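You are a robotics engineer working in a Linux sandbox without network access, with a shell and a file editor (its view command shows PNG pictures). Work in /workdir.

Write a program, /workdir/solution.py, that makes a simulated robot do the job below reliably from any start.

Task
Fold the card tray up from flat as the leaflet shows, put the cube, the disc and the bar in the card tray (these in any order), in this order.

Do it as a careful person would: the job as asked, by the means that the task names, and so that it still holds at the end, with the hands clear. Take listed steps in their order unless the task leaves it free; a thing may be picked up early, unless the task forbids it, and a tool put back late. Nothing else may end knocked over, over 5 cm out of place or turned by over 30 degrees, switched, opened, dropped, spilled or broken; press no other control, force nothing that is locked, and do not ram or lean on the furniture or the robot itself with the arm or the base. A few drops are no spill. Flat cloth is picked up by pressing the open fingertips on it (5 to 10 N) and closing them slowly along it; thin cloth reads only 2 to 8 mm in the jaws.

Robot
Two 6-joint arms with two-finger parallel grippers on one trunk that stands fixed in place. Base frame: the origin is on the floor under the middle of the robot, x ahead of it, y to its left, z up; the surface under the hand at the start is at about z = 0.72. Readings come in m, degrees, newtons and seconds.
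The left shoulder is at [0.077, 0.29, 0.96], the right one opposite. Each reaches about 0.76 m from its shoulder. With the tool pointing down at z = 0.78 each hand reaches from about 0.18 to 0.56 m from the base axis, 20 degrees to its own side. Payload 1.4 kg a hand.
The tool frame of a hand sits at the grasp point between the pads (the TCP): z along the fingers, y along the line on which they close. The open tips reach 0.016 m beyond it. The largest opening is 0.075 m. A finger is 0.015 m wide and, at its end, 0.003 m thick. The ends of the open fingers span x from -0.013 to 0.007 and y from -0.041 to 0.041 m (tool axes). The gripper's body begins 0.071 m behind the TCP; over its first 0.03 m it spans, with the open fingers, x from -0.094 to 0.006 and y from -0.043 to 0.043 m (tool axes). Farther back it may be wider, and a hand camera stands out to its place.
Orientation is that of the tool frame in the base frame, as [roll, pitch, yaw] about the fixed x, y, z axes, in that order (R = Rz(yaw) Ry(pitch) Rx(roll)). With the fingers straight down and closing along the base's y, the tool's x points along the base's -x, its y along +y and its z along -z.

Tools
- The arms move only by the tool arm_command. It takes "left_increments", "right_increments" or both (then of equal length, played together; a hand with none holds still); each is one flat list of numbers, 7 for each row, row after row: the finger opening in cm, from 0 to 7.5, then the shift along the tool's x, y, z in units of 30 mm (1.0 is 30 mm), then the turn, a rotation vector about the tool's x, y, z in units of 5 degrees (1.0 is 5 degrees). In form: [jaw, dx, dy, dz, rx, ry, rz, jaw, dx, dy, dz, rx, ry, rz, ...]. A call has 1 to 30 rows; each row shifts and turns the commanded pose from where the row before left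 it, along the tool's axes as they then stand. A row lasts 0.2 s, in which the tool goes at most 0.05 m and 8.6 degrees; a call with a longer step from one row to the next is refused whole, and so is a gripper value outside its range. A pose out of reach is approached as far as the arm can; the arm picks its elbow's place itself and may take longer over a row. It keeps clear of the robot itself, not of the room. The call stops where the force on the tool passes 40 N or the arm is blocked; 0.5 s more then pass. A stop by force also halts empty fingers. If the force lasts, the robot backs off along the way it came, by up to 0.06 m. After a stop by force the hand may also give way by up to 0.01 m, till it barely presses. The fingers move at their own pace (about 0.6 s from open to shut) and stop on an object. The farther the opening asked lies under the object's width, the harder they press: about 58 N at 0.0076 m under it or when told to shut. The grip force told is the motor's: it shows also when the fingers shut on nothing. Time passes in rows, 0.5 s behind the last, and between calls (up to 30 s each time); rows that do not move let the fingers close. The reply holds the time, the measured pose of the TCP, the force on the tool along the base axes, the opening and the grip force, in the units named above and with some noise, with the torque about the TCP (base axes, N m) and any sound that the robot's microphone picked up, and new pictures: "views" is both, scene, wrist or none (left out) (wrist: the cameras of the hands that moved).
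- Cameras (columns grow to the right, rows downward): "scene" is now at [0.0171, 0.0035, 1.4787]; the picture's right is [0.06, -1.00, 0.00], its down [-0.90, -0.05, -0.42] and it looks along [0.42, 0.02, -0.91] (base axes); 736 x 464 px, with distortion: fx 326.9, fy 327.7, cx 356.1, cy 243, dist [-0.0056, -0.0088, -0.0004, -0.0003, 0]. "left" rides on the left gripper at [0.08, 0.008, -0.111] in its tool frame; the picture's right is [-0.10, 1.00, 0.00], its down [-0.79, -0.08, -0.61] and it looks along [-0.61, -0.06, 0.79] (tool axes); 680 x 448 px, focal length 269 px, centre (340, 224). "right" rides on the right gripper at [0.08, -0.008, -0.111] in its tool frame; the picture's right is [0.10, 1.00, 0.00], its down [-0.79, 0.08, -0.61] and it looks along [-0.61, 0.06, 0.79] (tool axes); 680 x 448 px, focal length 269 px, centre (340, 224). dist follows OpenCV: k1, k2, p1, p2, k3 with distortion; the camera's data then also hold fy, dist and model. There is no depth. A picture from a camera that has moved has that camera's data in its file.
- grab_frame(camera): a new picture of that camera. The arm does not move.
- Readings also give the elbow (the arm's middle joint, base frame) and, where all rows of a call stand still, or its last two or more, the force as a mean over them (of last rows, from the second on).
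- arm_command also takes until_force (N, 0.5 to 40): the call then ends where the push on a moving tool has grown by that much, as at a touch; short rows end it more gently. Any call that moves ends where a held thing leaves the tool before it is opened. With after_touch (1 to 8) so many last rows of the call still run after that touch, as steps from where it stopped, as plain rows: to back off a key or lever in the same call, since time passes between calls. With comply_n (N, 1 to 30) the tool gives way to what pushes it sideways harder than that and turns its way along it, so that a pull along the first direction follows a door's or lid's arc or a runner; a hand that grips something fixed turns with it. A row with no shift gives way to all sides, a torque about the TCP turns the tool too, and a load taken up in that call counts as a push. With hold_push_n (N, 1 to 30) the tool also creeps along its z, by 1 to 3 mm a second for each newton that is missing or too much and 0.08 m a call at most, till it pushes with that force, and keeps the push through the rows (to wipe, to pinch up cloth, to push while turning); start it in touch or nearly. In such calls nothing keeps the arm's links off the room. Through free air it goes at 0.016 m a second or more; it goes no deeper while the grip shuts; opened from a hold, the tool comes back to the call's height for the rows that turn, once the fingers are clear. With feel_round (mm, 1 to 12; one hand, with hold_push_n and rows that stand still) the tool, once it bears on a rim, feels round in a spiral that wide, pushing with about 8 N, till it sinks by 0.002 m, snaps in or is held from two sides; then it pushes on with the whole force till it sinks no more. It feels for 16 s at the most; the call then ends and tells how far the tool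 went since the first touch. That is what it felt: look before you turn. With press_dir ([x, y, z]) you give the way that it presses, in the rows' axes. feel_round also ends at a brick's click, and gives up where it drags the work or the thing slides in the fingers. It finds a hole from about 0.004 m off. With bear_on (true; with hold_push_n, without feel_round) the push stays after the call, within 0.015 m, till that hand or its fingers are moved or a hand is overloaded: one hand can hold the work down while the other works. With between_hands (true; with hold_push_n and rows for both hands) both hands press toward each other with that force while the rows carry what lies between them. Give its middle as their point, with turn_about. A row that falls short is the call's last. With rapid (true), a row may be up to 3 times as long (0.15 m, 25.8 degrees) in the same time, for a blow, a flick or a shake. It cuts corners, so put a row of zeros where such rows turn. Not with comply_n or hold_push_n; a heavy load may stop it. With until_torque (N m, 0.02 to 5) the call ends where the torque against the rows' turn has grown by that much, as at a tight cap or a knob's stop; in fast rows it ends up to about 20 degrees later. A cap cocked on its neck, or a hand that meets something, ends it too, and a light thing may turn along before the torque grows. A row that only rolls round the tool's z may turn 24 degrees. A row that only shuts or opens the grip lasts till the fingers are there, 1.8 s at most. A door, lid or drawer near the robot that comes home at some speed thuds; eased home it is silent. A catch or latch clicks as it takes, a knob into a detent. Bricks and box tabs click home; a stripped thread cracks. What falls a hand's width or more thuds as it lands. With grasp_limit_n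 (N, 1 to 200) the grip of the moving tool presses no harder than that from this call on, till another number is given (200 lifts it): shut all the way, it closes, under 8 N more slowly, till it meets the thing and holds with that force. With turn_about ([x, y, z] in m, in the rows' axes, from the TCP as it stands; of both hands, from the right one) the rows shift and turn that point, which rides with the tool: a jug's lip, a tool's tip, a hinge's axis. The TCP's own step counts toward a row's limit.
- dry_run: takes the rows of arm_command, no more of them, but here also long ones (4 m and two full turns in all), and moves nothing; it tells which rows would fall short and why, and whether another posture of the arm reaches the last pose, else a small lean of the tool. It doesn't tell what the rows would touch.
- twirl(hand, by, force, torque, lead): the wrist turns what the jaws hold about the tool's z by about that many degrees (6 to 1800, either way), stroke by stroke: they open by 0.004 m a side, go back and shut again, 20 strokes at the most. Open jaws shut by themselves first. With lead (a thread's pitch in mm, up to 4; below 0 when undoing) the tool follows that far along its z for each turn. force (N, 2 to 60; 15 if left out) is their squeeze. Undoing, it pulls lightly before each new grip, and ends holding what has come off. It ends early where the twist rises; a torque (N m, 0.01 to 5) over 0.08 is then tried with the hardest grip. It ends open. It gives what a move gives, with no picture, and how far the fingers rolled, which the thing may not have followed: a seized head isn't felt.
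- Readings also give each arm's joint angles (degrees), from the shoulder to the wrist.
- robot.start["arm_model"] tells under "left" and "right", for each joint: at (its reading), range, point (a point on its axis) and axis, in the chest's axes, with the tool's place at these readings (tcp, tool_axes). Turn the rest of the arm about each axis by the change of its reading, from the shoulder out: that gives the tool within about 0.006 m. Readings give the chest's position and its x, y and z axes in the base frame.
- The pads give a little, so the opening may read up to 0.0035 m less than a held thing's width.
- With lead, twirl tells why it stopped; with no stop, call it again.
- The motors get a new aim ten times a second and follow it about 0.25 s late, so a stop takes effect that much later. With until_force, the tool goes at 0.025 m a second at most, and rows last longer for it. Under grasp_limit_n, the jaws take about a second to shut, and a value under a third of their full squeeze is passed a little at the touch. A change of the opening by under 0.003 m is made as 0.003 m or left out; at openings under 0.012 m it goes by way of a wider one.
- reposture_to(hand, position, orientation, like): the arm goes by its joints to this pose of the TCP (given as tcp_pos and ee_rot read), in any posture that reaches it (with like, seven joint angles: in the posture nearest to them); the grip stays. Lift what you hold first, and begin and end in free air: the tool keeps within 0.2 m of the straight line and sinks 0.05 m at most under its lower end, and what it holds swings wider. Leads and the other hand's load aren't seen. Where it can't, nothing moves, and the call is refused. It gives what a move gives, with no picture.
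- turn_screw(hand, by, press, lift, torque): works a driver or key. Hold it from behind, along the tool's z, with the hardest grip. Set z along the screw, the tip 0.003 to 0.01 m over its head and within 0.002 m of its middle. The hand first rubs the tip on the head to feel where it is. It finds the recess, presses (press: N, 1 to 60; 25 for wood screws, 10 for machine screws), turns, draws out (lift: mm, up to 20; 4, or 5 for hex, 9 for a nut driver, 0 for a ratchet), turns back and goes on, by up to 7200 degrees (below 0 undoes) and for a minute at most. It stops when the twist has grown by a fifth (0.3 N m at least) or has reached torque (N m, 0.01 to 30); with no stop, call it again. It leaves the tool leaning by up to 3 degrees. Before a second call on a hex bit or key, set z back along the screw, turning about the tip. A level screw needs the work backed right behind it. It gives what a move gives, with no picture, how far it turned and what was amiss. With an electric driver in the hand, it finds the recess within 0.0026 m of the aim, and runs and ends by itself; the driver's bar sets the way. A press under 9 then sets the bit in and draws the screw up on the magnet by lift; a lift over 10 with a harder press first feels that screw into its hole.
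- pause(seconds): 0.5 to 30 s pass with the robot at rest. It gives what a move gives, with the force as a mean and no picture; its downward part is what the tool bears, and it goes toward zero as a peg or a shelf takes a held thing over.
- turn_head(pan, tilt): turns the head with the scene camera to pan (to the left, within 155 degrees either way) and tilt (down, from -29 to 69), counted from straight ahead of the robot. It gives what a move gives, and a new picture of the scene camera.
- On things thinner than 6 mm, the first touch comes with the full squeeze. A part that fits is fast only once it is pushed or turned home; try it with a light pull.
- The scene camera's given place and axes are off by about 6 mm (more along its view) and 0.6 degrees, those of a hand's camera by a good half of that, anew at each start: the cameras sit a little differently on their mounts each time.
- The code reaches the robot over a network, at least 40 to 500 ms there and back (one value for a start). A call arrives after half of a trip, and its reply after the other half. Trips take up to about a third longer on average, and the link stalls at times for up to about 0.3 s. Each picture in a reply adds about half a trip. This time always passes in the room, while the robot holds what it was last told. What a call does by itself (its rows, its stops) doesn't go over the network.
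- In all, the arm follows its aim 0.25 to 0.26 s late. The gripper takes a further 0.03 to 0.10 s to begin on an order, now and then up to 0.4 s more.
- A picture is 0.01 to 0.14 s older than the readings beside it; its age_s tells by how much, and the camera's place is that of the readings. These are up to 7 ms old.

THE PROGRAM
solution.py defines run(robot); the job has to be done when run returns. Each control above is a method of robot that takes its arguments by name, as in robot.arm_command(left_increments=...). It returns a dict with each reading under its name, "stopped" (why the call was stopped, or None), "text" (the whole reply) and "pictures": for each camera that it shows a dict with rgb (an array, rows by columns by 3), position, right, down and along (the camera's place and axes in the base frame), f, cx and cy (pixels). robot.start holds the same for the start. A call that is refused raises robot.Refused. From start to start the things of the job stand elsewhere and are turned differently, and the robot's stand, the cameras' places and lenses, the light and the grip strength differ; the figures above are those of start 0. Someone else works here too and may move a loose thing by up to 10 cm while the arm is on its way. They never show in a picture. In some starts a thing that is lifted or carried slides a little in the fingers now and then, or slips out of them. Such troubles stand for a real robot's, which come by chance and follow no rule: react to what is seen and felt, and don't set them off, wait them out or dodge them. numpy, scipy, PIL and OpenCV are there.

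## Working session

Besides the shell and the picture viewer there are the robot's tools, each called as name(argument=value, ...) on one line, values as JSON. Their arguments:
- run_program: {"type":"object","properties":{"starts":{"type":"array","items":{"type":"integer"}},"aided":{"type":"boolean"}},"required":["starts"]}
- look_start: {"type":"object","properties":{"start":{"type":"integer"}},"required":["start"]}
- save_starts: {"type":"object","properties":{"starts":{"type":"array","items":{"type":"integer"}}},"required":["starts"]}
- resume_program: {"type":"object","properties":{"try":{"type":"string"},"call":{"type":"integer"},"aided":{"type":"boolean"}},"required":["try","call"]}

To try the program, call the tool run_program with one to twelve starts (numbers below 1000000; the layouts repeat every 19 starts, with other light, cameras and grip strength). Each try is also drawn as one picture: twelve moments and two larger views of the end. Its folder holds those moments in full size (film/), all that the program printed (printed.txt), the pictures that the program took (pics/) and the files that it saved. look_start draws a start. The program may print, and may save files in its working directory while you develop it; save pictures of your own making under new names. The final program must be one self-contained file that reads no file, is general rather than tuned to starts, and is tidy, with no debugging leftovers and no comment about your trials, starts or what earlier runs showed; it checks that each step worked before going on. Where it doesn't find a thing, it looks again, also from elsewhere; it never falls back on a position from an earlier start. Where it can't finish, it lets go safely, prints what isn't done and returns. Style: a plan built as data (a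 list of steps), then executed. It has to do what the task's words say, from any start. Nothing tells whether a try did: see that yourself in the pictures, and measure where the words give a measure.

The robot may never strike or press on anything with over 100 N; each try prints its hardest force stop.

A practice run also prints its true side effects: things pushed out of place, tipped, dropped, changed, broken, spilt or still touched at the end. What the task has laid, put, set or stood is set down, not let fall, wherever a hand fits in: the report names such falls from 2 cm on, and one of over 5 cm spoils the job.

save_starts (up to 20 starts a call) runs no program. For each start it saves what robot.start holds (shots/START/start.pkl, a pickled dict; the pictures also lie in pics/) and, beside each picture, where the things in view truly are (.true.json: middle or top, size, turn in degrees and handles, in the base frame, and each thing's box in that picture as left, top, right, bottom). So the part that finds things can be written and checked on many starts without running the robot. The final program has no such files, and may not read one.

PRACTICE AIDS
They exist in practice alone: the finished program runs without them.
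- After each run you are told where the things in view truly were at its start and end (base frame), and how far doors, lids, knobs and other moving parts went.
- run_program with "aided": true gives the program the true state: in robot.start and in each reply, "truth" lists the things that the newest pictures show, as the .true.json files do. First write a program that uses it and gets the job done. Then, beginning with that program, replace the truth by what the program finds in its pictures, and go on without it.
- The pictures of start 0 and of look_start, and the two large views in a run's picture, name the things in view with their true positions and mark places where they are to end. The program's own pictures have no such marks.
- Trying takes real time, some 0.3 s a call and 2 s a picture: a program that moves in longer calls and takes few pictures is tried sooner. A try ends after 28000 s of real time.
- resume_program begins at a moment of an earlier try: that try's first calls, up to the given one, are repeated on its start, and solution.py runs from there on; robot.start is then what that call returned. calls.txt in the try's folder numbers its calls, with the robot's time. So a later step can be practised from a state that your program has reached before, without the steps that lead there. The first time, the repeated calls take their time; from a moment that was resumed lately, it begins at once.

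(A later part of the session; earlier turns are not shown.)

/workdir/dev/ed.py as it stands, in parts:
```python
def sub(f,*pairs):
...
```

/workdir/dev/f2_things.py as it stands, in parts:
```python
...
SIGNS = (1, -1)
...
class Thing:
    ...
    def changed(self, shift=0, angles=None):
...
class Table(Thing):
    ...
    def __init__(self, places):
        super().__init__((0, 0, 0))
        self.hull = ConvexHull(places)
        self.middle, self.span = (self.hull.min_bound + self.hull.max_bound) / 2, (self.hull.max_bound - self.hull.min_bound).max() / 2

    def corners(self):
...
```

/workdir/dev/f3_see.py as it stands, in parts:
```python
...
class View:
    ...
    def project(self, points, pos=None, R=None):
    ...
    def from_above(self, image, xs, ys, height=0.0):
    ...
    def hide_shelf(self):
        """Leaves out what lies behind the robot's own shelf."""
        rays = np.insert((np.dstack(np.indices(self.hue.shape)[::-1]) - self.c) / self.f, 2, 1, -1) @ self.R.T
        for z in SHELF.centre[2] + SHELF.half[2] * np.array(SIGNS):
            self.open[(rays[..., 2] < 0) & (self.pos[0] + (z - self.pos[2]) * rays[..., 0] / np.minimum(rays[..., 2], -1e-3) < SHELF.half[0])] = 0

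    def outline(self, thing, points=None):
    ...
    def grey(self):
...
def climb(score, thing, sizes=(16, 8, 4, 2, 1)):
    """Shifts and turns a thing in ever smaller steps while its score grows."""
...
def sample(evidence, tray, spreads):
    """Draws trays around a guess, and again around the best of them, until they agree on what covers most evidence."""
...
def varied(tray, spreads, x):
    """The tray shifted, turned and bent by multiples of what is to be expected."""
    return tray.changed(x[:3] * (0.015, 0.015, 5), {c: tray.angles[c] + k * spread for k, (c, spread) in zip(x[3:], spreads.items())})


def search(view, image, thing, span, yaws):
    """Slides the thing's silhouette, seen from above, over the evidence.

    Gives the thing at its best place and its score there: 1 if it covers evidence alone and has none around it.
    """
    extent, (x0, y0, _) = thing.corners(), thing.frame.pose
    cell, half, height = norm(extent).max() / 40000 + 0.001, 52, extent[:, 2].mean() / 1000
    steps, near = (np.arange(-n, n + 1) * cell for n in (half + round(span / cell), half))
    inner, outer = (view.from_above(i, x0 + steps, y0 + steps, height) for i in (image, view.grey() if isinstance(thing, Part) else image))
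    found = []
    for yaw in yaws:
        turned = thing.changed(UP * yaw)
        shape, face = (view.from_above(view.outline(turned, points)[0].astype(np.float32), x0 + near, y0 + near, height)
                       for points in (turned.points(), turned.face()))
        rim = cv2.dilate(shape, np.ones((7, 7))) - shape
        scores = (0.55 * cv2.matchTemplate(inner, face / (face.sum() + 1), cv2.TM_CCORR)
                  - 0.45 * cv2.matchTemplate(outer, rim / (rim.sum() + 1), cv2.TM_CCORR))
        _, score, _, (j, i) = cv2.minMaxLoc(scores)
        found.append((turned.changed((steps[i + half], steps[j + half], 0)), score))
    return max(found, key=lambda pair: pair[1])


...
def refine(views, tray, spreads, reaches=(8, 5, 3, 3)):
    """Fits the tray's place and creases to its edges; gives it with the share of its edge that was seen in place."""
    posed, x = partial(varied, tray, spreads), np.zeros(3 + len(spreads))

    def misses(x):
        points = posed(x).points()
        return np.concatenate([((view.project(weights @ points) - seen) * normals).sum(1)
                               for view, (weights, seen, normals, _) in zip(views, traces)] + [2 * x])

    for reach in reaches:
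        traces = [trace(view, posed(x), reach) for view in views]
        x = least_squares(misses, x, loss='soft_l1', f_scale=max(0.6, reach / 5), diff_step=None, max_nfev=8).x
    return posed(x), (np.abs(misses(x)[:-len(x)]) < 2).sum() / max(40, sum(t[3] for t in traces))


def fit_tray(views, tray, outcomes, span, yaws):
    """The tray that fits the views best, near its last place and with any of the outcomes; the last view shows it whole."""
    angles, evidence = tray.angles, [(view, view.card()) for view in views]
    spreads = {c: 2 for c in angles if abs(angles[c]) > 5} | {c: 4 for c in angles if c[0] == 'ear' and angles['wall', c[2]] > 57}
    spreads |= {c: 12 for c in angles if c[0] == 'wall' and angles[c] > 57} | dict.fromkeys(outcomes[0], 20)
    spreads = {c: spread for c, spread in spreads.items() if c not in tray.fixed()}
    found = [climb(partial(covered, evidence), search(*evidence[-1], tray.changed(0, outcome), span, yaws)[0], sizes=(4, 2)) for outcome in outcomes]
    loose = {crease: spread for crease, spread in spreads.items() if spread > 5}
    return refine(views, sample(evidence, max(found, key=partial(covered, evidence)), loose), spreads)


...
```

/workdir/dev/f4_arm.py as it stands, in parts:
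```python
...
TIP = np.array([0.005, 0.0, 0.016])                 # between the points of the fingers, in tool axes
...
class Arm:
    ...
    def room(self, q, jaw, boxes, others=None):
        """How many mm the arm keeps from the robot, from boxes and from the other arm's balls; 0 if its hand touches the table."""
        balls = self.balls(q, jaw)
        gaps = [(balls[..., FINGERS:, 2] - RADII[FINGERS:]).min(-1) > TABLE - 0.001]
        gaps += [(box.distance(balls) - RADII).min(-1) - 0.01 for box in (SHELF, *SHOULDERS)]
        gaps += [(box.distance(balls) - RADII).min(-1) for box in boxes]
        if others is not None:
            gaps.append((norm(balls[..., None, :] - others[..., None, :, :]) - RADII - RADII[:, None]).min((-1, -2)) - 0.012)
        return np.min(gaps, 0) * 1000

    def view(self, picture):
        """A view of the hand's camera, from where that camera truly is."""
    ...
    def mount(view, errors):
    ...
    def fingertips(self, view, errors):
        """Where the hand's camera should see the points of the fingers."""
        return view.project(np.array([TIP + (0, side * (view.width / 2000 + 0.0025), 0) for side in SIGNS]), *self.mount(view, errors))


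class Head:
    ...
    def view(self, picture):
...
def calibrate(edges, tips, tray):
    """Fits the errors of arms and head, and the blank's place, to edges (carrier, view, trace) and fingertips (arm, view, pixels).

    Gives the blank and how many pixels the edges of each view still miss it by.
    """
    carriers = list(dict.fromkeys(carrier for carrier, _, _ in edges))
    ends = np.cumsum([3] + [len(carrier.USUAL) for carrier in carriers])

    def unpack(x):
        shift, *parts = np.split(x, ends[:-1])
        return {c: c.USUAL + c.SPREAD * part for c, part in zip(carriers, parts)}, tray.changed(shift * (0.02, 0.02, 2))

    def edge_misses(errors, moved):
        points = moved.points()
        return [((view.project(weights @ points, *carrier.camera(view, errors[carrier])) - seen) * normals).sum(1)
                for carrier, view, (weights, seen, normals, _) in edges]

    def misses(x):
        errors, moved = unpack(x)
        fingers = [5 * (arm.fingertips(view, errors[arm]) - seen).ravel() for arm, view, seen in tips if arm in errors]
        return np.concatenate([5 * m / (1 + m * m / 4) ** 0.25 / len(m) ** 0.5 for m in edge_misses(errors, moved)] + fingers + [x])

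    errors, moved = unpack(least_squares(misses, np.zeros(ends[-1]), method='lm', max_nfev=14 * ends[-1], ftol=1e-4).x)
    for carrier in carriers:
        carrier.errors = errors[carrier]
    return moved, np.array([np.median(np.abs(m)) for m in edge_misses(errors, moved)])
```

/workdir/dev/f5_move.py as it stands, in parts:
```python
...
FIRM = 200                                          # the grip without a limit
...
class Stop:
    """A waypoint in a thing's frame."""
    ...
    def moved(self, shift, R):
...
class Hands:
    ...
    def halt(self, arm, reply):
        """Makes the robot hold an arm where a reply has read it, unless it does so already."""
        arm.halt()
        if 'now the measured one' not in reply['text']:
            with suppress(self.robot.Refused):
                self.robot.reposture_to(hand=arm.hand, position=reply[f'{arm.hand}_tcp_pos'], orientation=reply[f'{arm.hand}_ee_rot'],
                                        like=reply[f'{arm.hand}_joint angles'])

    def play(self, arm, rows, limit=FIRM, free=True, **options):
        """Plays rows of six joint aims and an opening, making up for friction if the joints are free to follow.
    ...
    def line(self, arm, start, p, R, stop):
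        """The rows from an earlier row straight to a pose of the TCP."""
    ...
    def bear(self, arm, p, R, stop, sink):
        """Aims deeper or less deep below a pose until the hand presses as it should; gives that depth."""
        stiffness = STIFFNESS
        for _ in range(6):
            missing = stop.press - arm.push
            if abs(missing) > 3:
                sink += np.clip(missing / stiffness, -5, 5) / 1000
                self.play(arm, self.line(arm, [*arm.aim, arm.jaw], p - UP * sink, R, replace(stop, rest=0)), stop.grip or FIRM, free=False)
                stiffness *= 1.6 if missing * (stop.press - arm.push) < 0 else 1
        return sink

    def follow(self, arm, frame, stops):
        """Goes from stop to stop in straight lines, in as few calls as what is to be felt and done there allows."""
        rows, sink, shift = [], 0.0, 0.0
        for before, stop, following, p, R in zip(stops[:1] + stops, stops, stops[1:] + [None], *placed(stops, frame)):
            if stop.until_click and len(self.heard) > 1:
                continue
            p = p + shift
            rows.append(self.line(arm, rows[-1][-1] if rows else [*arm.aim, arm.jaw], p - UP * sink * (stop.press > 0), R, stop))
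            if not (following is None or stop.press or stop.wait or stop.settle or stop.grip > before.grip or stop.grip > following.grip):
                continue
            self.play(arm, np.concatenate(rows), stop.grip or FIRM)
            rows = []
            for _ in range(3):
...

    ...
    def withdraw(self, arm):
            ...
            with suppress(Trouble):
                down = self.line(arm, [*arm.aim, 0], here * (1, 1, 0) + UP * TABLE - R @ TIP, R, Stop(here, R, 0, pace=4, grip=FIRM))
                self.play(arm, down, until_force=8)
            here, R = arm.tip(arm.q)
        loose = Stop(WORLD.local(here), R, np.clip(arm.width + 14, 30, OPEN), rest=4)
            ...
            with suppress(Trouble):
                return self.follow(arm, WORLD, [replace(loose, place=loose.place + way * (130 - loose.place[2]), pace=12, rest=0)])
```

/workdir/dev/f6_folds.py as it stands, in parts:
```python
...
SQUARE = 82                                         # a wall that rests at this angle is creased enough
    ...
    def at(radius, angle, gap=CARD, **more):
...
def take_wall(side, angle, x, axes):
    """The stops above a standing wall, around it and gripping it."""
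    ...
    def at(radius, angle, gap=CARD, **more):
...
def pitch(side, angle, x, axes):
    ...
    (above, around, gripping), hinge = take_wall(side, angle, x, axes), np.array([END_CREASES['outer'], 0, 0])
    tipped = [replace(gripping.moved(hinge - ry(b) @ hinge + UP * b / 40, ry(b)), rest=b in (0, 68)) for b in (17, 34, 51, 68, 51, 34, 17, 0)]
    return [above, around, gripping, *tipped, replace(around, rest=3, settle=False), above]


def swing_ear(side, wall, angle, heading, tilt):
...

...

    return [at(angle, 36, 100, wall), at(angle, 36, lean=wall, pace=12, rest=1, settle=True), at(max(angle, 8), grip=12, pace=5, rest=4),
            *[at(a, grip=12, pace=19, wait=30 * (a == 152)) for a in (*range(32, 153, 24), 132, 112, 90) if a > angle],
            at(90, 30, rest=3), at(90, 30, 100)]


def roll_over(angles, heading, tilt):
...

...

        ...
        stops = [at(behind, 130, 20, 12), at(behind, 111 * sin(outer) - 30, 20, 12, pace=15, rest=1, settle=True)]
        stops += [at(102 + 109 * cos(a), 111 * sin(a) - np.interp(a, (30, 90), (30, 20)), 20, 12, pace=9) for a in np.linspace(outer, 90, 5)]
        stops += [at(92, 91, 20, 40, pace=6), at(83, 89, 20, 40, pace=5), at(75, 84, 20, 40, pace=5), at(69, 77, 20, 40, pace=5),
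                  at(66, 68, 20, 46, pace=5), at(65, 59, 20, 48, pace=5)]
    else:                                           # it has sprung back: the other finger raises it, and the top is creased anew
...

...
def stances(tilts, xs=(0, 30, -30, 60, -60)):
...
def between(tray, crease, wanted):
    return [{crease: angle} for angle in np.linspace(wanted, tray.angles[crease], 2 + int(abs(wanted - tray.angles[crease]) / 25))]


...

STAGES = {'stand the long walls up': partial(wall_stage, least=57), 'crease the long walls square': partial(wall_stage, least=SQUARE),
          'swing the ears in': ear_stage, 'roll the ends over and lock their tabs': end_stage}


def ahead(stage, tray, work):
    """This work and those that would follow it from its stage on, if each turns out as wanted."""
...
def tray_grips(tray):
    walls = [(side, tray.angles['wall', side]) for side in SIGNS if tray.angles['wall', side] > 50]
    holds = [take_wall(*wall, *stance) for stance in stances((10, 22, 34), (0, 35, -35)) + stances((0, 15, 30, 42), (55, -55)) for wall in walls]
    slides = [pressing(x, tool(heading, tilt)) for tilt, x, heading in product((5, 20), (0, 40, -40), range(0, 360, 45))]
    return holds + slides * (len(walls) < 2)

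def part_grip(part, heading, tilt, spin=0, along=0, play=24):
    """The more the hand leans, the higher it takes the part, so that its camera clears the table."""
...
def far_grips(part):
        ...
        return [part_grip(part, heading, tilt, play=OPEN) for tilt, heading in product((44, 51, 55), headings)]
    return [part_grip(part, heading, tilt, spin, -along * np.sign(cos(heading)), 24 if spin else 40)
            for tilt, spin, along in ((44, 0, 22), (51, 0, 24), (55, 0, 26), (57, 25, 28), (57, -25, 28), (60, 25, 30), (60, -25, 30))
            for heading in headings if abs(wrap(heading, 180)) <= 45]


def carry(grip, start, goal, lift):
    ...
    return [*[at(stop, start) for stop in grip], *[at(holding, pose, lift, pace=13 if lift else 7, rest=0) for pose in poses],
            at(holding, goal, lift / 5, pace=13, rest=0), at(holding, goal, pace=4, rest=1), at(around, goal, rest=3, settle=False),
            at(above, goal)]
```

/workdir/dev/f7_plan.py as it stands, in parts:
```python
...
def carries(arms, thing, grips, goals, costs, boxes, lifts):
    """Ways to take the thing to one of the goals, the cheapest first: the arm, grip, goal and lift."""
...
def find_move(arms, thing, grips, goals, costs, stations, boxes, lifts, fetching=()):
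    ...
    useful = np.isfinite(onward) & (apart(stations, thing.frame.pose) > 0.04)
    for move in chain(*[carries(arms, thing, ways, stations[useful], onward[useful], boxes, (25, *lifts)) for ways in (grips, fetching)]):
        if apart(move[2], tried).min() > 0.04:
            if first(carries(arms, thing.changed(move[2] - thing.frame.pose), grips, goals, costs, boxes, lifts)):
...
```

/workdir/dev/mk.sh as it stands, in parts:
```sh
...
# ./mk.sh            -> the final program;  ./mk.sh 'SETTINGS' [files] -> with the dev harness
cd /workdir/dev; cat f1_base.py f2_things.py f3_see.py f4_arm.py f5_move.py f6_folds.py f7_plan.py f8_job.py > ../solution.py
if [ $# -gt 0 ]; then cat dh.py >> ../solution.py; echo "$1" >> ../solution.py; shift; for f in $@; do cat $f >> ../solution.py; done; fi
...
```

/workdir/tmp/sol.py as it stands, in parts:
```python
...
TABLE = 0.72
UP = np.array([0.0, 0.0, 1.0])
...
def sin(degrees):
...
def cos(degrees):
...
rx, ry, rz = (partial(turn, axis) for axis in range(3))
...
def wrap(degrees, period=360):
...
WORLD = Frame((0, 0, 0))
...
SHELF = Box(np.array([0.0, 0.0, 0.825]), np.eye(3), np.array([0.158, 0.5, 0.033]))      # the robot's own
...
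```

```bash
cd /workdir/dev; mkdir -p bak; cp f[1-8]_*.py bak/; python - <<'E'
from ed import sub
sub('f2_things.py',"""        self.middle, self.span = (self.hull.min_bound + self.hull.max_bound) / 2, (self.hull.max_bound - self.hull.min_bound).max() / 2
""","""        low, high = self.hull.min_bound, self.hull.max_bound
        self.middle, self.span = (low + high) / 2, (high - low).max() / 2
""")
sub('f3_see.py',"""            self.open[(rays[..., 2] < 0) & (self.pos[0] + (z - self.pos[2]) * rays[..., 0] / np.minimum(rays[..., 2], -1e-3) < SHELF.half[0])] = 0
""","""            x = self.pos[0] + (z - self.pos[2]) * rays[..., 0] / np.minimum(rays[..., 2], -1e-3)
            self.open[(rays[..., 2] < 0) & (x < SHELF.half[0])] = 0
""",
"""    return tray.changed(x[:3] * (0.015, 0.015, 5), {c: tray.angles[c] + k * spread for k, (c, spread) in zip(x[3:], spreads.items())})
""","""    angles = {crease: tray.angles[crease] + k * spread for k, (crease, spread) in zip(x[3:], spreads.items())}
    return tray.changed(x[:3] * (0.015, 0.015, 5), angles)
""",
"""    inner, outer = (view.from_above(i, x0 + steps, y0 + steps, height) for i in (image, view.grey() if isinstance(thing, Part) else image))
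""","""    around = view.grey() if isinstance(thing, Part) else image
    inner, outer = (view.from_above(evidence, x0 + steps, y0 + steps, height) for evidence in (image, around))
""",
"""    found = [climb(partial(covered, evidence), search(*evidence[-1], tray.changed(0, outcome), span, yaws)[0], sizes=(4, 2)) for outcome in outcomes]
    loose = {crease: spread for crease, spread in spreads.items() if spread > 5}
    return refine(views, sample(evidence, max(found, key=partial(covered, evidence)), loose), spreads)
""","""    loose, score = {crease: spread for crease, spread in spreads.items() if spread > 5}, partial(covered, evidence)
    found = [climb(score, search(*evidence[-1], tray.changed(0, outcome), span, yaws)[0], sizes=(4, 2)) for outcome in outcomes]
    return refine(views, sample(evidence, max(found, key=score), loose), spreads)
""","diff_step=None, ","")
sub('f4_arm.py','''"""How many mm the arm keeps from the robot, from boxes and from the other arm's balls; 0 if its hand touches the table."""''',
'''"""How many mm the arm keeps from the robot, from boxes and from the other arm's balls; 0 if it meets the table."""''',
"""        return view.project(np.array([TIP + (0, side * (view.width / 2000 + 0.0025), 0) for side in SIGNS]), *self.mount(view, errors))
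""","""        points = np.array([TIP + (0, side * (view.width / 2000 + 0.0025), 0) for side in SIGNS])
        return view.project(points, *self.mount(view, errors))
""",
'''    """Fits the errors of arms and head, and the blank's place, to edges (carrier, view, trace) and fingertips (arm, view, pixels).

    Gives the blank and how many pixels the edges of each view still miss it by.
''','''    """Fits the errors of arms and head, and the blank's place, to what the cameras saw.

    Takes edges (carrier, view, trace) and fingertips (arm, view, pixels). Gives the blank, and how many pixels the edges
    of each view still miss it by.
''',
"""        return np.concatenate([5 * m / (1 + m * m / 4) ** 0.25 / len(m) ** 0.5 for m in edge_misses(errors, moved)] + fingers + [x])
""","""        outlines = [5 * m / (1 + m * m / 4) ** 0.25 / len(m) ** 0.5 for m in edge_misses(errors, moved)]
        return np.concatenate(outlines + fingers + [x])
""")
sub('f5_move.py',"""                self.robot.reposture_to(hand=arm.hand, position=reply[f'{arm.hand}_tcp_pos'], orientation=reply[f'{arm.hand}_ee_rot'],
                                        like=reply[f'{arm.hand}_joint angles'])
""","""                self.robot.reposture_to(hand=arm.hand, position=reply[f'{arm.hand}_tcp_pos'],
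                                        orientation=reply[f'{arm.hand}_ee_rot'], like=reply[f'{arm.hand}_joint angles'])
""",
"""                self.play(arm, self.line(arm, [*arm.aim, arm.jaw], p - UP * sink, R, replace(stop, rest=0)), stop.grip or FIRM, free=False)
""","""                rows = self.line(arm, [*arm.aim, arm.jaw], p - UP * sink, R, replace(stop, rest=0))
                self.play(arm, rows, stop.grip or FIRM, free=False)
""",
"""            if not (following is None or stop.press or stop.wait or stop.settle or stop.grip > before.grip or stop.grip > following.grip):
""","""            if following and stop.grip <= min(before.grip, following.grip) and not (stop.press or stop.wait or stop.settle):
""",
"""                down = self.line(arm, [*arm.aim, 0], here * (1, 1, 0) + UP * TABLE - R @ TIP, R, Stop(here, R, 0, pace=4, grip=FIRM))
                self.play(arm, down, until_force=8)
""","""                below = here * (1, 1, 0) + UP * TABLE - R @ TIP
                self.play(arm, self.line(arm, [*arm.aim, 0], below, R, Stop(here, R, 0, pace=4, grip=FIRM)), until_force=8)
""",
"""                return self.follow(arm, WORLD, [replace(loose, place=loose.place + way * (130 - loose.place[2]), pace=12, rest=0)])
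""","""                clear = replace(loose, place=loose.place + way * (130 - loose.place[2]), pace=12, rest=0)
                return self.follow(arm, WORLD, [clear])
""")
sub('f6_folds.py',"""    tipped = [replace(gripping.moved(hinge - ry(b) @ hinge + UP * b / 40, ry(b)), rest=b in (0, 68)) for b in (17, 34, 51, 68, 51, 34, 17, 0)]
""","""    tipped = [replace(gripping.moved(hinge - ry(tip) @ hinge + UP * tip / 40, ry(tip)), rest=int(tip in (0, 68)))
              for tip in (17, 34, 51, 68, 51, 34, 17, 0)]
""",
"""    return [at(angle, 36, 100, wall), at(angle, 36, lean=wall, pace=12, rest=1, settle=True), at(max(angle, 8), grip=12, pace=5, rest=4),
""","""    return [at(angle, 36, 100, wall), at(angle, 36, lean=wall, pace=12, rest=1, settle=True),
            at(max(angle, 8), grip=12, pace=5, rest=4),
""",
"""        stops += [at(102 + 109 * cos(a), 111 * sin(a) - np.interp(a, (30, 90), (30, 20)), 20, 12, pace=9) for a in np.linspace(outer, 90, 5)]
""","""        stops += [at(102 + 109 * cos(a), 111 * sin(a) - np.interp(a, (30, 90), (30, 20)), 20, 12, pace=9)
                  for a in np.linspace(outer, 90, 5)]
""",
"""    return [{crease: angle} for angle in np.linspace(wanted, tray.angles[crease], 2 + int(abs(wanted - tray.angles[crease]) / 25))]
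""",'''    """The outcomes from the wanted angle of a crease back to its present one."""
    now = tray.angles[crease]
    return [{crease: angle} for angle in np.linspace(wanted, now, 2 + int(abs(wanted - now) / 25))]
''',
"""STAGES = {'stand the long walls up': partial(wall_stage, least=57), 'crease the long walls square': partial(wall_stage, least=SQUARE),
          'swing the ears in': ear_stage, 'roll the ends over and lock their tabs': end_stage}
""","""STAGES = {'stand the long walls up': partial(wall_stage, least=57),
          'crease the long walls square': partial(wall_stage, least=SQUARE),
          'swing the ears in': ear_stage,
          'roll the ends over and lock their tabs': end_stage}
""",
"""    holds = [take_wall(*wall, *stance) for stance in stances((10, 22, 34), (0, 35, -35)) + stances((0, 15, 30, 42), (55, -55)) for wall in walls]
""","""    holds = [take_wall(*wall, *stance)
             for stance, wall in product(stances((10, 22, 34), (0, 35, -35)) + stances((0, 15, 30, 42), (55, -55)), walls)]
""",
"""    return [part_grip(part, heading, tilt, spin, -along * np.sign(cos(heading)), 24 if spin else 40)
            for tilt, spin, along in ((44, 0, 22), (51, 0, 24), (55, 0, 26), (57, 25, 28), (57, -25, 28), (60, 25, 30), (60, -25, 30))
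            for heading in headings if abs(wrap(heading, 180)) <= 45]
""","""    leans = (44, 0, 22), (51, 0, 24), (55, 0, 26), (57, 25, 28), (57, -25, 28), (60, 25, 30), (60, -25, 30)
    return [part_grip(part, heading, tilt, spin, -along * np.sign(cos(heading)), 24 if spin else 40)
            for (tilt, spin, along), heading in product(leans, headings) if abs(wrap(heading, 180)) <= 45]
""",
"""            at(holding, goal, lift / 5, pace=13, rest=0), at(holding, goal, pace=4, rest=1), at(around, goal, rest=3, settle=False),
            at(above, goal)]
""","""            at(holding, goal, lift / 5, pace=13, rest=0), at(holding, goal, pace=4, rest=1),
            at(around, goal, rest=3, settle=False), at(above, goal)]
""")
sub('f7_plan.py',"""    for move in chain(*[carries(arms, thing, ways, stations[useful], onward[useful], boxes, (25, *lifts)) for ways in (grips, fetching)]):
""","""    moves = [carries(arms, thing, ways, stations[useful], onward[useful], boxes, (25, *lifts)) for ways in (grips, fetching)]
    for move in chain(*moves):
""")
E
sed -n '1,75p;135,400p' f8_job.py
```

```text
# ---------------------------------------------------------------------------------------------------- the job

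HEAD_POSES = ((-12, 58), (-22, 64), (0, 52))        # pan and tilt
SLOTS = {Bar: ((0,), (0, -12, 12)), Cube: ((49, -49), (0, -12, 12)), Disc: ((49, -49), (0, -12, 12))}      # x and y in the tray
ANY_SLOT = range(-56, 57, 8), range(-24, 25, 12)


class Job:
    """What is known of the things on the table, and the actions that change them."""

    def __init__(self, robot):
        self.hands = Hands(robot)
        self.arms = self.hands.arms[::-1]
        self.table = self.tray = self.leaflet = None
        self.parts, self.placed, self.clicks = {}, set(), defaultdict(list)
        self.tries, self.mishaps = Counter(), Counter()
        self.calibrated, self.head_poses = False, cycle(HEAD_POSES)

    def around(self, *ignored):
        """The boxes that hold the things on the table, apart from those named."""
        return boxes_of(thing for thing in (self.leaflet, self.tray, *self.parts.values()) if thing and thing not in ignored)

    def away(self):
        return [arm for arm in self.arms if norm(arm.aim - PARKED[arm.hand]) > 0.1]

    def park(self, busy=None):
        for arm in sorted(set(self.away()) - {busy}, key=lambda arm: -arm.tip(arm.q)[0][2]):
            self.hands.travel(arm, PARKED[arm.hand], OPEN, self.around())

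    def let_go(self):
        for arm in sorted(self.away(), key=lambda arm: arm is not self.hands.mover):
            with suppress(Trouble):
                self.hands.withdraw(arm)

    # ------------------------------------------------------------------------------------------------ looking

    def turn_head(self):
        pan, tilt = next(self.head_poses)
        self.hands.call('turn_head', pan=pan, tilt=tilt)

    def survey(self):
        """Finds the table, the flat blank, the leaflet and the parts."""
        for arm in self.away():
            self.hands.travel(arm, np.r_[arm.aim[0], PARKED[arm.hand][1:]], OPEN, [])
        self.park()
        self.turn_head()
        scene = self.hands.view('scene')
        self.table = table_top(scene)
        self.leaflet = locate(scene, scene.paper(), Leaflet((*self.table.middle, -135)), 0.35, np.arange(-60, 61, 5))[0]
        blank, quality = fit_tray([scene], Tray((*self.table.middle, -135)), [{}], 0.35, np.arange(-88, 90, 4))
        if quality < 0.45:
            raise Trouble('the blank is not to be seen')
        self.tray = blank
        self.find_parts(scene)

    def find_parts(self, view, kinds=PARTS):
        """Notes where the view shows these parts on the table."""
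        free = cv2.erode(view.outline(self.table)[0], np.ones((3, 3))) * view.without(boxes_of([self.leaflet, self.tray]))
        guesses = [kind((*self.table.middle, 0)) for kind in kinds if kind not in self.placed]
        while guesses:
            finds = [locate(view, view.part(guess) * free, guess, self.table.span, np.arange(0, guess.period, 15)) for guess in guesses]
            part, score = max(finds, key=lambda pair: pair[1])
            if score < 0.55:
                break
            self.parts[type(part)], free = part, free * view.without(part.boxes())
            guesses = [guess for guess in guesses if guess.name != part.name]

    def calibrate(self):
        """Shows the blank to each hand's camera from many sides, and fits the errors of the arms and cameras to it."""
        shots, tips = [(self.hands.cameras['scene'], self.hands.view('scene'), self.tray)], []
        for arm in self.arms:
            aims, _, seen = viewpoints(arm, self.tray.points(), self.around())
            aims, picks, points = aims[seen > 0.6 * seen.max(initial=0)], [PARKED[arm.hand]], []
            for _ in range(min(8, len(aims))):
                picks.append(aims[norm((aims[:, None] - picks) * (2, 1, 1, 1, 1, 0.5)).min(1).argmax()])
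                                *[mark for mark in closed if len(self.clicks[mark]) + self.tries[mark] > 2])

    def check_parts(self, view):
        """A part stays counted as put in only while it is seen in the tray."""
        for kind in PARTS:
            if kind in self.placed:
                self.note_part(kind, self.spot(view, self.parts[kind]))
                self.placed -= set() if self.inside(self.parts.get(kind)) else {kind}

    def note_part(self, kind, seen):
        self.parts.pop(kind, None)
        self.parts |= {kind: seen} if seen else {}

    def seek(self, kind):
        """Searches the table and the tray for a part: with the scene camera turned anew, then with the hands' cameras."""
        def views():
            self.turn_head()
            self.look()
            yield self.hands.view('scene')
            middle, corners = np.r_[self.table.middle, TABLE], self.table.points()
            for arm, place in product(self.arms, (self.tray.frame.origin, *(corners[::len(corners) // 5 or 1] + middle) / 2)):
                self.park(arm)
                yield from self.gaze(arm, place + cuboid(0.1, 0.1, 0))

        for view in views():
            self.find_parts(view, [kind] * (kind not in self.parts))
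            if kind not in self.parts:
                seen = self.spot(view, kind(self.tray.frame.pose), 0.09)
                self.note_part(kind, self.inside(seen) and seen)
            if kind in self.parts:
                return

    def spot(self, view, part, span=0.04):
        """The part as a view shows it near its expected place, or None."""
        others = [self.parts[kind] for kind in self.placed - {type(part)}]
        walls = [box for box in self.tray.boxes()[1:] if box.divides(view.pos, part.face().mean(0))]
        evidence = view.part(part) * view.without(boxes_of(others) + walls)
        seen, score = locate(view, evidence, part, span, np.arange(-part.period / 2, part.period / 2, 7.5))
        return (seen.changed(UP * (part.frame.yaw - seen.frame.yaw)) if isinstance(part, Disc) else seen) if score > 0.55 else None

    def inside(self, part):
        return bool(part) and np.all(np.abs(self.tray.frame.local(part.frame.origin)[:2]) < (90, 58))

    def approach(self, arm, stop, thing):
        """Brings a hand to its first stop over a thing."""
        self.hands.travel(arm, arm.solve(*placed([stop], thing.frame))[0][0], 0 if stop.grip else stop.gap, self.around())

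    def check_tray(self, arm):
        """Makes sure, from the hand that is about to touch it, that the tray is still in its place."""
        view = self.hands.view(arm.hand)
        score = fitness(view, view.card())
        if score(self.tray) < 0.9 * score(climb(score, self.tray, sizes=(32, 16, 8))):
            raise Trouble('the tray is not where it was')

    # ------------------------------------------------------------------------------------------------ working

    @contextmanager
    def watching(self, arms, outcomes=({},)):
        """Looks at the tray after an action, also if that was broken off."""
        try:
            yield
        except Trouble:
            self.let_go()
            self.park()
            self.look(arms, outcomes)
            raise
        self.look(arms, outcomes)

    def fold(self, stage):
        """Does one of the stage's works, unless the tray first has to be moved to where there is room for it."""
        boxes, works = self.around(self.tray), stage(self.tray)
        way = first(self.way(work, boxes) for work in works)
        cramped = clearance(self.tray.frame.world(self.tray.cloud()), self.leaflet.boxes()) < 7
        plans = (self.plan_tray(ahead(stage, self.tray, work), margin) for margin in (10, 5) for work in works)
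        move = (cramped or not way) and first(plans)
        if move:
            self.move_tray(*move)
        elif way:
            self.do(*way)
        else:
            self.look(self.arms[:1])
            raise Trouble('there is no room to go on')

    def way(self, work, boxes):
        """How to do a work on the tray where it lies, or None. After two mishaps in a row the next ways come first."""
        skip = self.mishaps[work.mark] // 2 * len(work.folds) // 3 % len(work.folds)
        work = replace(work, folds=work.folds[skip:] + work.folds[:skip])
        fold, k, held = choose(self.arms, work, self.tray.frame.pose[None], boxes, 3)[0]
        return (work, self.arms[k], work.folds[fold], work.holds[held]) if fold >= 0 else None

    def do(self, work, arm, stops, holding):
        holder, self.hands.heard = self.hands.other(arm), self.clicks[work.mark]
        self.tray.marks -= {work.mark}
        self.mishaps[work.mark] += 1
        with self.watching([arm], work.outcomes):
            if holding:
                self.approach(holder, holding[0], self.tray)
                self.check_tray(holder)
                self.hands.follow(holder, self.tray.frame, holding[1:])
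                slid = holder.tip(holder.q)[0] - self.tray.frame.world(holding[-1].place)
                self.tray = self.tray.changed(slid * (1, 1, 0))
            self.approach(arm, stops[0], self.tray)
            if not holding:
                self.check_tray(arm)
            self.tries[work.mark] += 1
            self.hands.follow(arm, self.tray.frame, stops[1:])
            self.mishaps[work.mark] = 0
            if work.mark in Tray.CREASES:           # an ear is hard to see, but it was felt in the grip all the way
                self.tray = self.tray.marked(work.mark)
            if holding:
                self.hands.follow(holder, self.tray.frame, holding[:1])
                self.hands.travel(holder, PARKED[holder.hand], OPEN, self.around())

    def plan_tray(self, works, margin):
        """A move of the tray to where as many as may be of these works can be done in turn, or None."""
        boxes, grips = self.around(self.tray), tray_grips(self.tray)
        places = grid(*TRAY_AREA, self.tray.frame.yaw + np.arange(0, 1 if grips[0][2].press else 360, 10))
        frames, prospects = Frame(places), []
        gaps = clearance(frames.world(self.tray.cloud()), boxes)
        free = (self.table.inside(frames.world(FOOTPRINT)).min(1) > 0) & (gaps > 5 + margin)
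        goals, costs = places[free], np.maximum(1 - gaps[free] / 35, 0)
        for work in works:
            choice = choose(self.arms, work, goals, boxes, margin)[:, 0]
            if not np.any(choice >= 0):
                break
            goals, costs = goals[choice >= 0], (costs + choice / len(work.folds))[choice >= 0]
            prospects.append((goals, costs))
        return first(find_move(self.arms, self.tray, grips, *prospect, places[free], boxes, (40, 75)) for prospect in prospects[::-1])

    def move_tray(self, arm, grip, goal, lift):
        with self.watching([arm]):
            self.approach(arm, grip[0], self.tray)
            self.check_tray(arm)
            self.hands.follow(arm, WORLD, carry(grip, self.tray.frame.pose, goal, lift)[1:])
            self.tray = self.tray.changed(goal - self.tray.frame.pose)

    def plan_part(self, part, boxes, xs, ys):
        """A move of the part to one of these places in the tray, or from the table to where it is better reached, or None."""
        cloud = part.cloud()
        spots = grid(xs, ys, [yaw for yaw in range(0, 360, 15) if np.abs(cloud @ rz(yaw)[0]).max() < 24])
        goals = self.tray.frame.world(spots) * (1, 1, 0) + (spots + self.tray.frame.yaw) * UP
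        fits, costs = clearance(Frame(goals).world(cloud), boxes) > 9, np.abs(spots[:, 1]) / 60
        stations = part.frame.pose + grid(*[np.arange(-0.24, 0.25, 0.03)] * 2, np.arange(-90, 91, 30))
        points = Frame(stations).world(cloud)
        free = (self.table.inside(points).min(1) > 20) & (clearance(points, self.around(part)) > 40) & (not self.inside(part))
        return find_move(self.arms, part, part_grips(part), goals[fits], costs[fits], stations[free], boxes, (68,), far_grips(part))

    def put(self, kind):
        """Takes a part into the tray, or a stage nearer to it."""
        if kind not in self.parts:
            self.seek(kind)
        for _ in range(5):
            if kind not in self.parts:
                raise Trouble(f'the {kind.name} is not to be seen')
            part = self.parts[kind]
            boxes = self.around(part, self.tray) + self.tray.boxes()[1:]
            move = self.plan_part(part, boxes, *SLOTS[kind]) or not self.inside(part) and self.plan_part(part, boxes, *ANY_SLOT)
            if not move and self.inside(part):
                return self.placed.add(kind)
            if not move:
                del self.parts[kind]
                raise Trouble(f'the {kind.name} cannot be reached')
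            arm, grip, goal, lift = move
            self.park(arm)
            self.approach(arm, grip[0], part)
            seen = self.spot(self.hands.view(arm.hand), part)
            self.note_part(kind, seen)
            off = norm(seen.points() - part.points()).max() if seen else np.inf
            if off < 0.008 or off < 0.025 and can_carry(arm, grip, seen.frame.pose, goal, lift, boxes):
                break
        else:
            raise Trouble(f'the {kind.name} does not stay in its place')
        deeper = [stop.moved(-UP * min(2 * self.tries[kind.name], 6), np.eye(3)) for stop in grip]       # after each grip that missed
        stops = carry(deeper, seen.frame.pose, goal, lift)
        self.tries[kind.name] += 1
        self.note_part(kind, None)
        with self.watching([]):
            self.hands.follow(arm, WORLD, stops[:-4])
            try:
                if self.inside(kind(goal)):
                    self.check_tray(arm)
            except Trouble:
                self.hands.follow(arm, WORLD, carry(deeper, goal, seen.frame.pose, lift)[3:])
                raise
            self.hands.follow(arm, WORLD, stops[-4:])
            self.parts[kind], self.tries[kind.name] = kind(goal), 0
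            self.placed |= {kind} if self.inside(kind(goal)) else set()


# ---------------------------------------------------------------------------------------------------- the plan

@dataclass
class Step:
    aim: str
    done: callable              # tells of the job whether the aim is reached
    act: callable               # brings the job a move nearer to it
    moves: int                  # how many of these it may take


def folding(aim, moves):
    return Step(aim, lambda job: not STAGES[aim](job.tray), partial(Job.fold, stage=STAGES[aim]), moves)


def putting(kind):
    return Step(f'put the {kind.name} in the tray', lambda job: kind in job.placed, partial(Job.put, kind=kind), 12)


PLAN = [Step('find the blank', lambda job: job.tray, Job.survey, 4),
        Step('learn where the hands truly are', lambda job: job.calibrated, Job.calibrate, 3),
        folding('stand the long walls up', 36),
        folding('crease the long walls square', 12),
        folding('swing the ears in', 20),
        folding('roll the ends over and lock their tabs', 24),
        *[putting(kind) for kind in PARTS],
        Step('see that all three lie in the tray', lambda job: job.placed == set(PARTS), lambda job: job.put(first(set(PARTS) - job.placed)), 6)]


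def carry_out(job, plan):
    """Takes the steps in order; gives those that are left undone."""
    for number, step in enumerate(plan):
        for _ in range(step.moves):
            if step.done(job):
                break
            try:
                step.act(job)
            except Trouble as trouble:
                print(f'{step.aim}: {trouble}')
                job.let_go()
                with suppress(Trouble):
                    job.park()
        if not step.done(job):
            return plan[number:]
    return []


def run(robot):
    undone = carry_out(Job(robot), PLAN)
    print('Not done: ' + '; '.join(step.aim for step in undone) if undone else 'The tray is folded and holds the three parts.')
```

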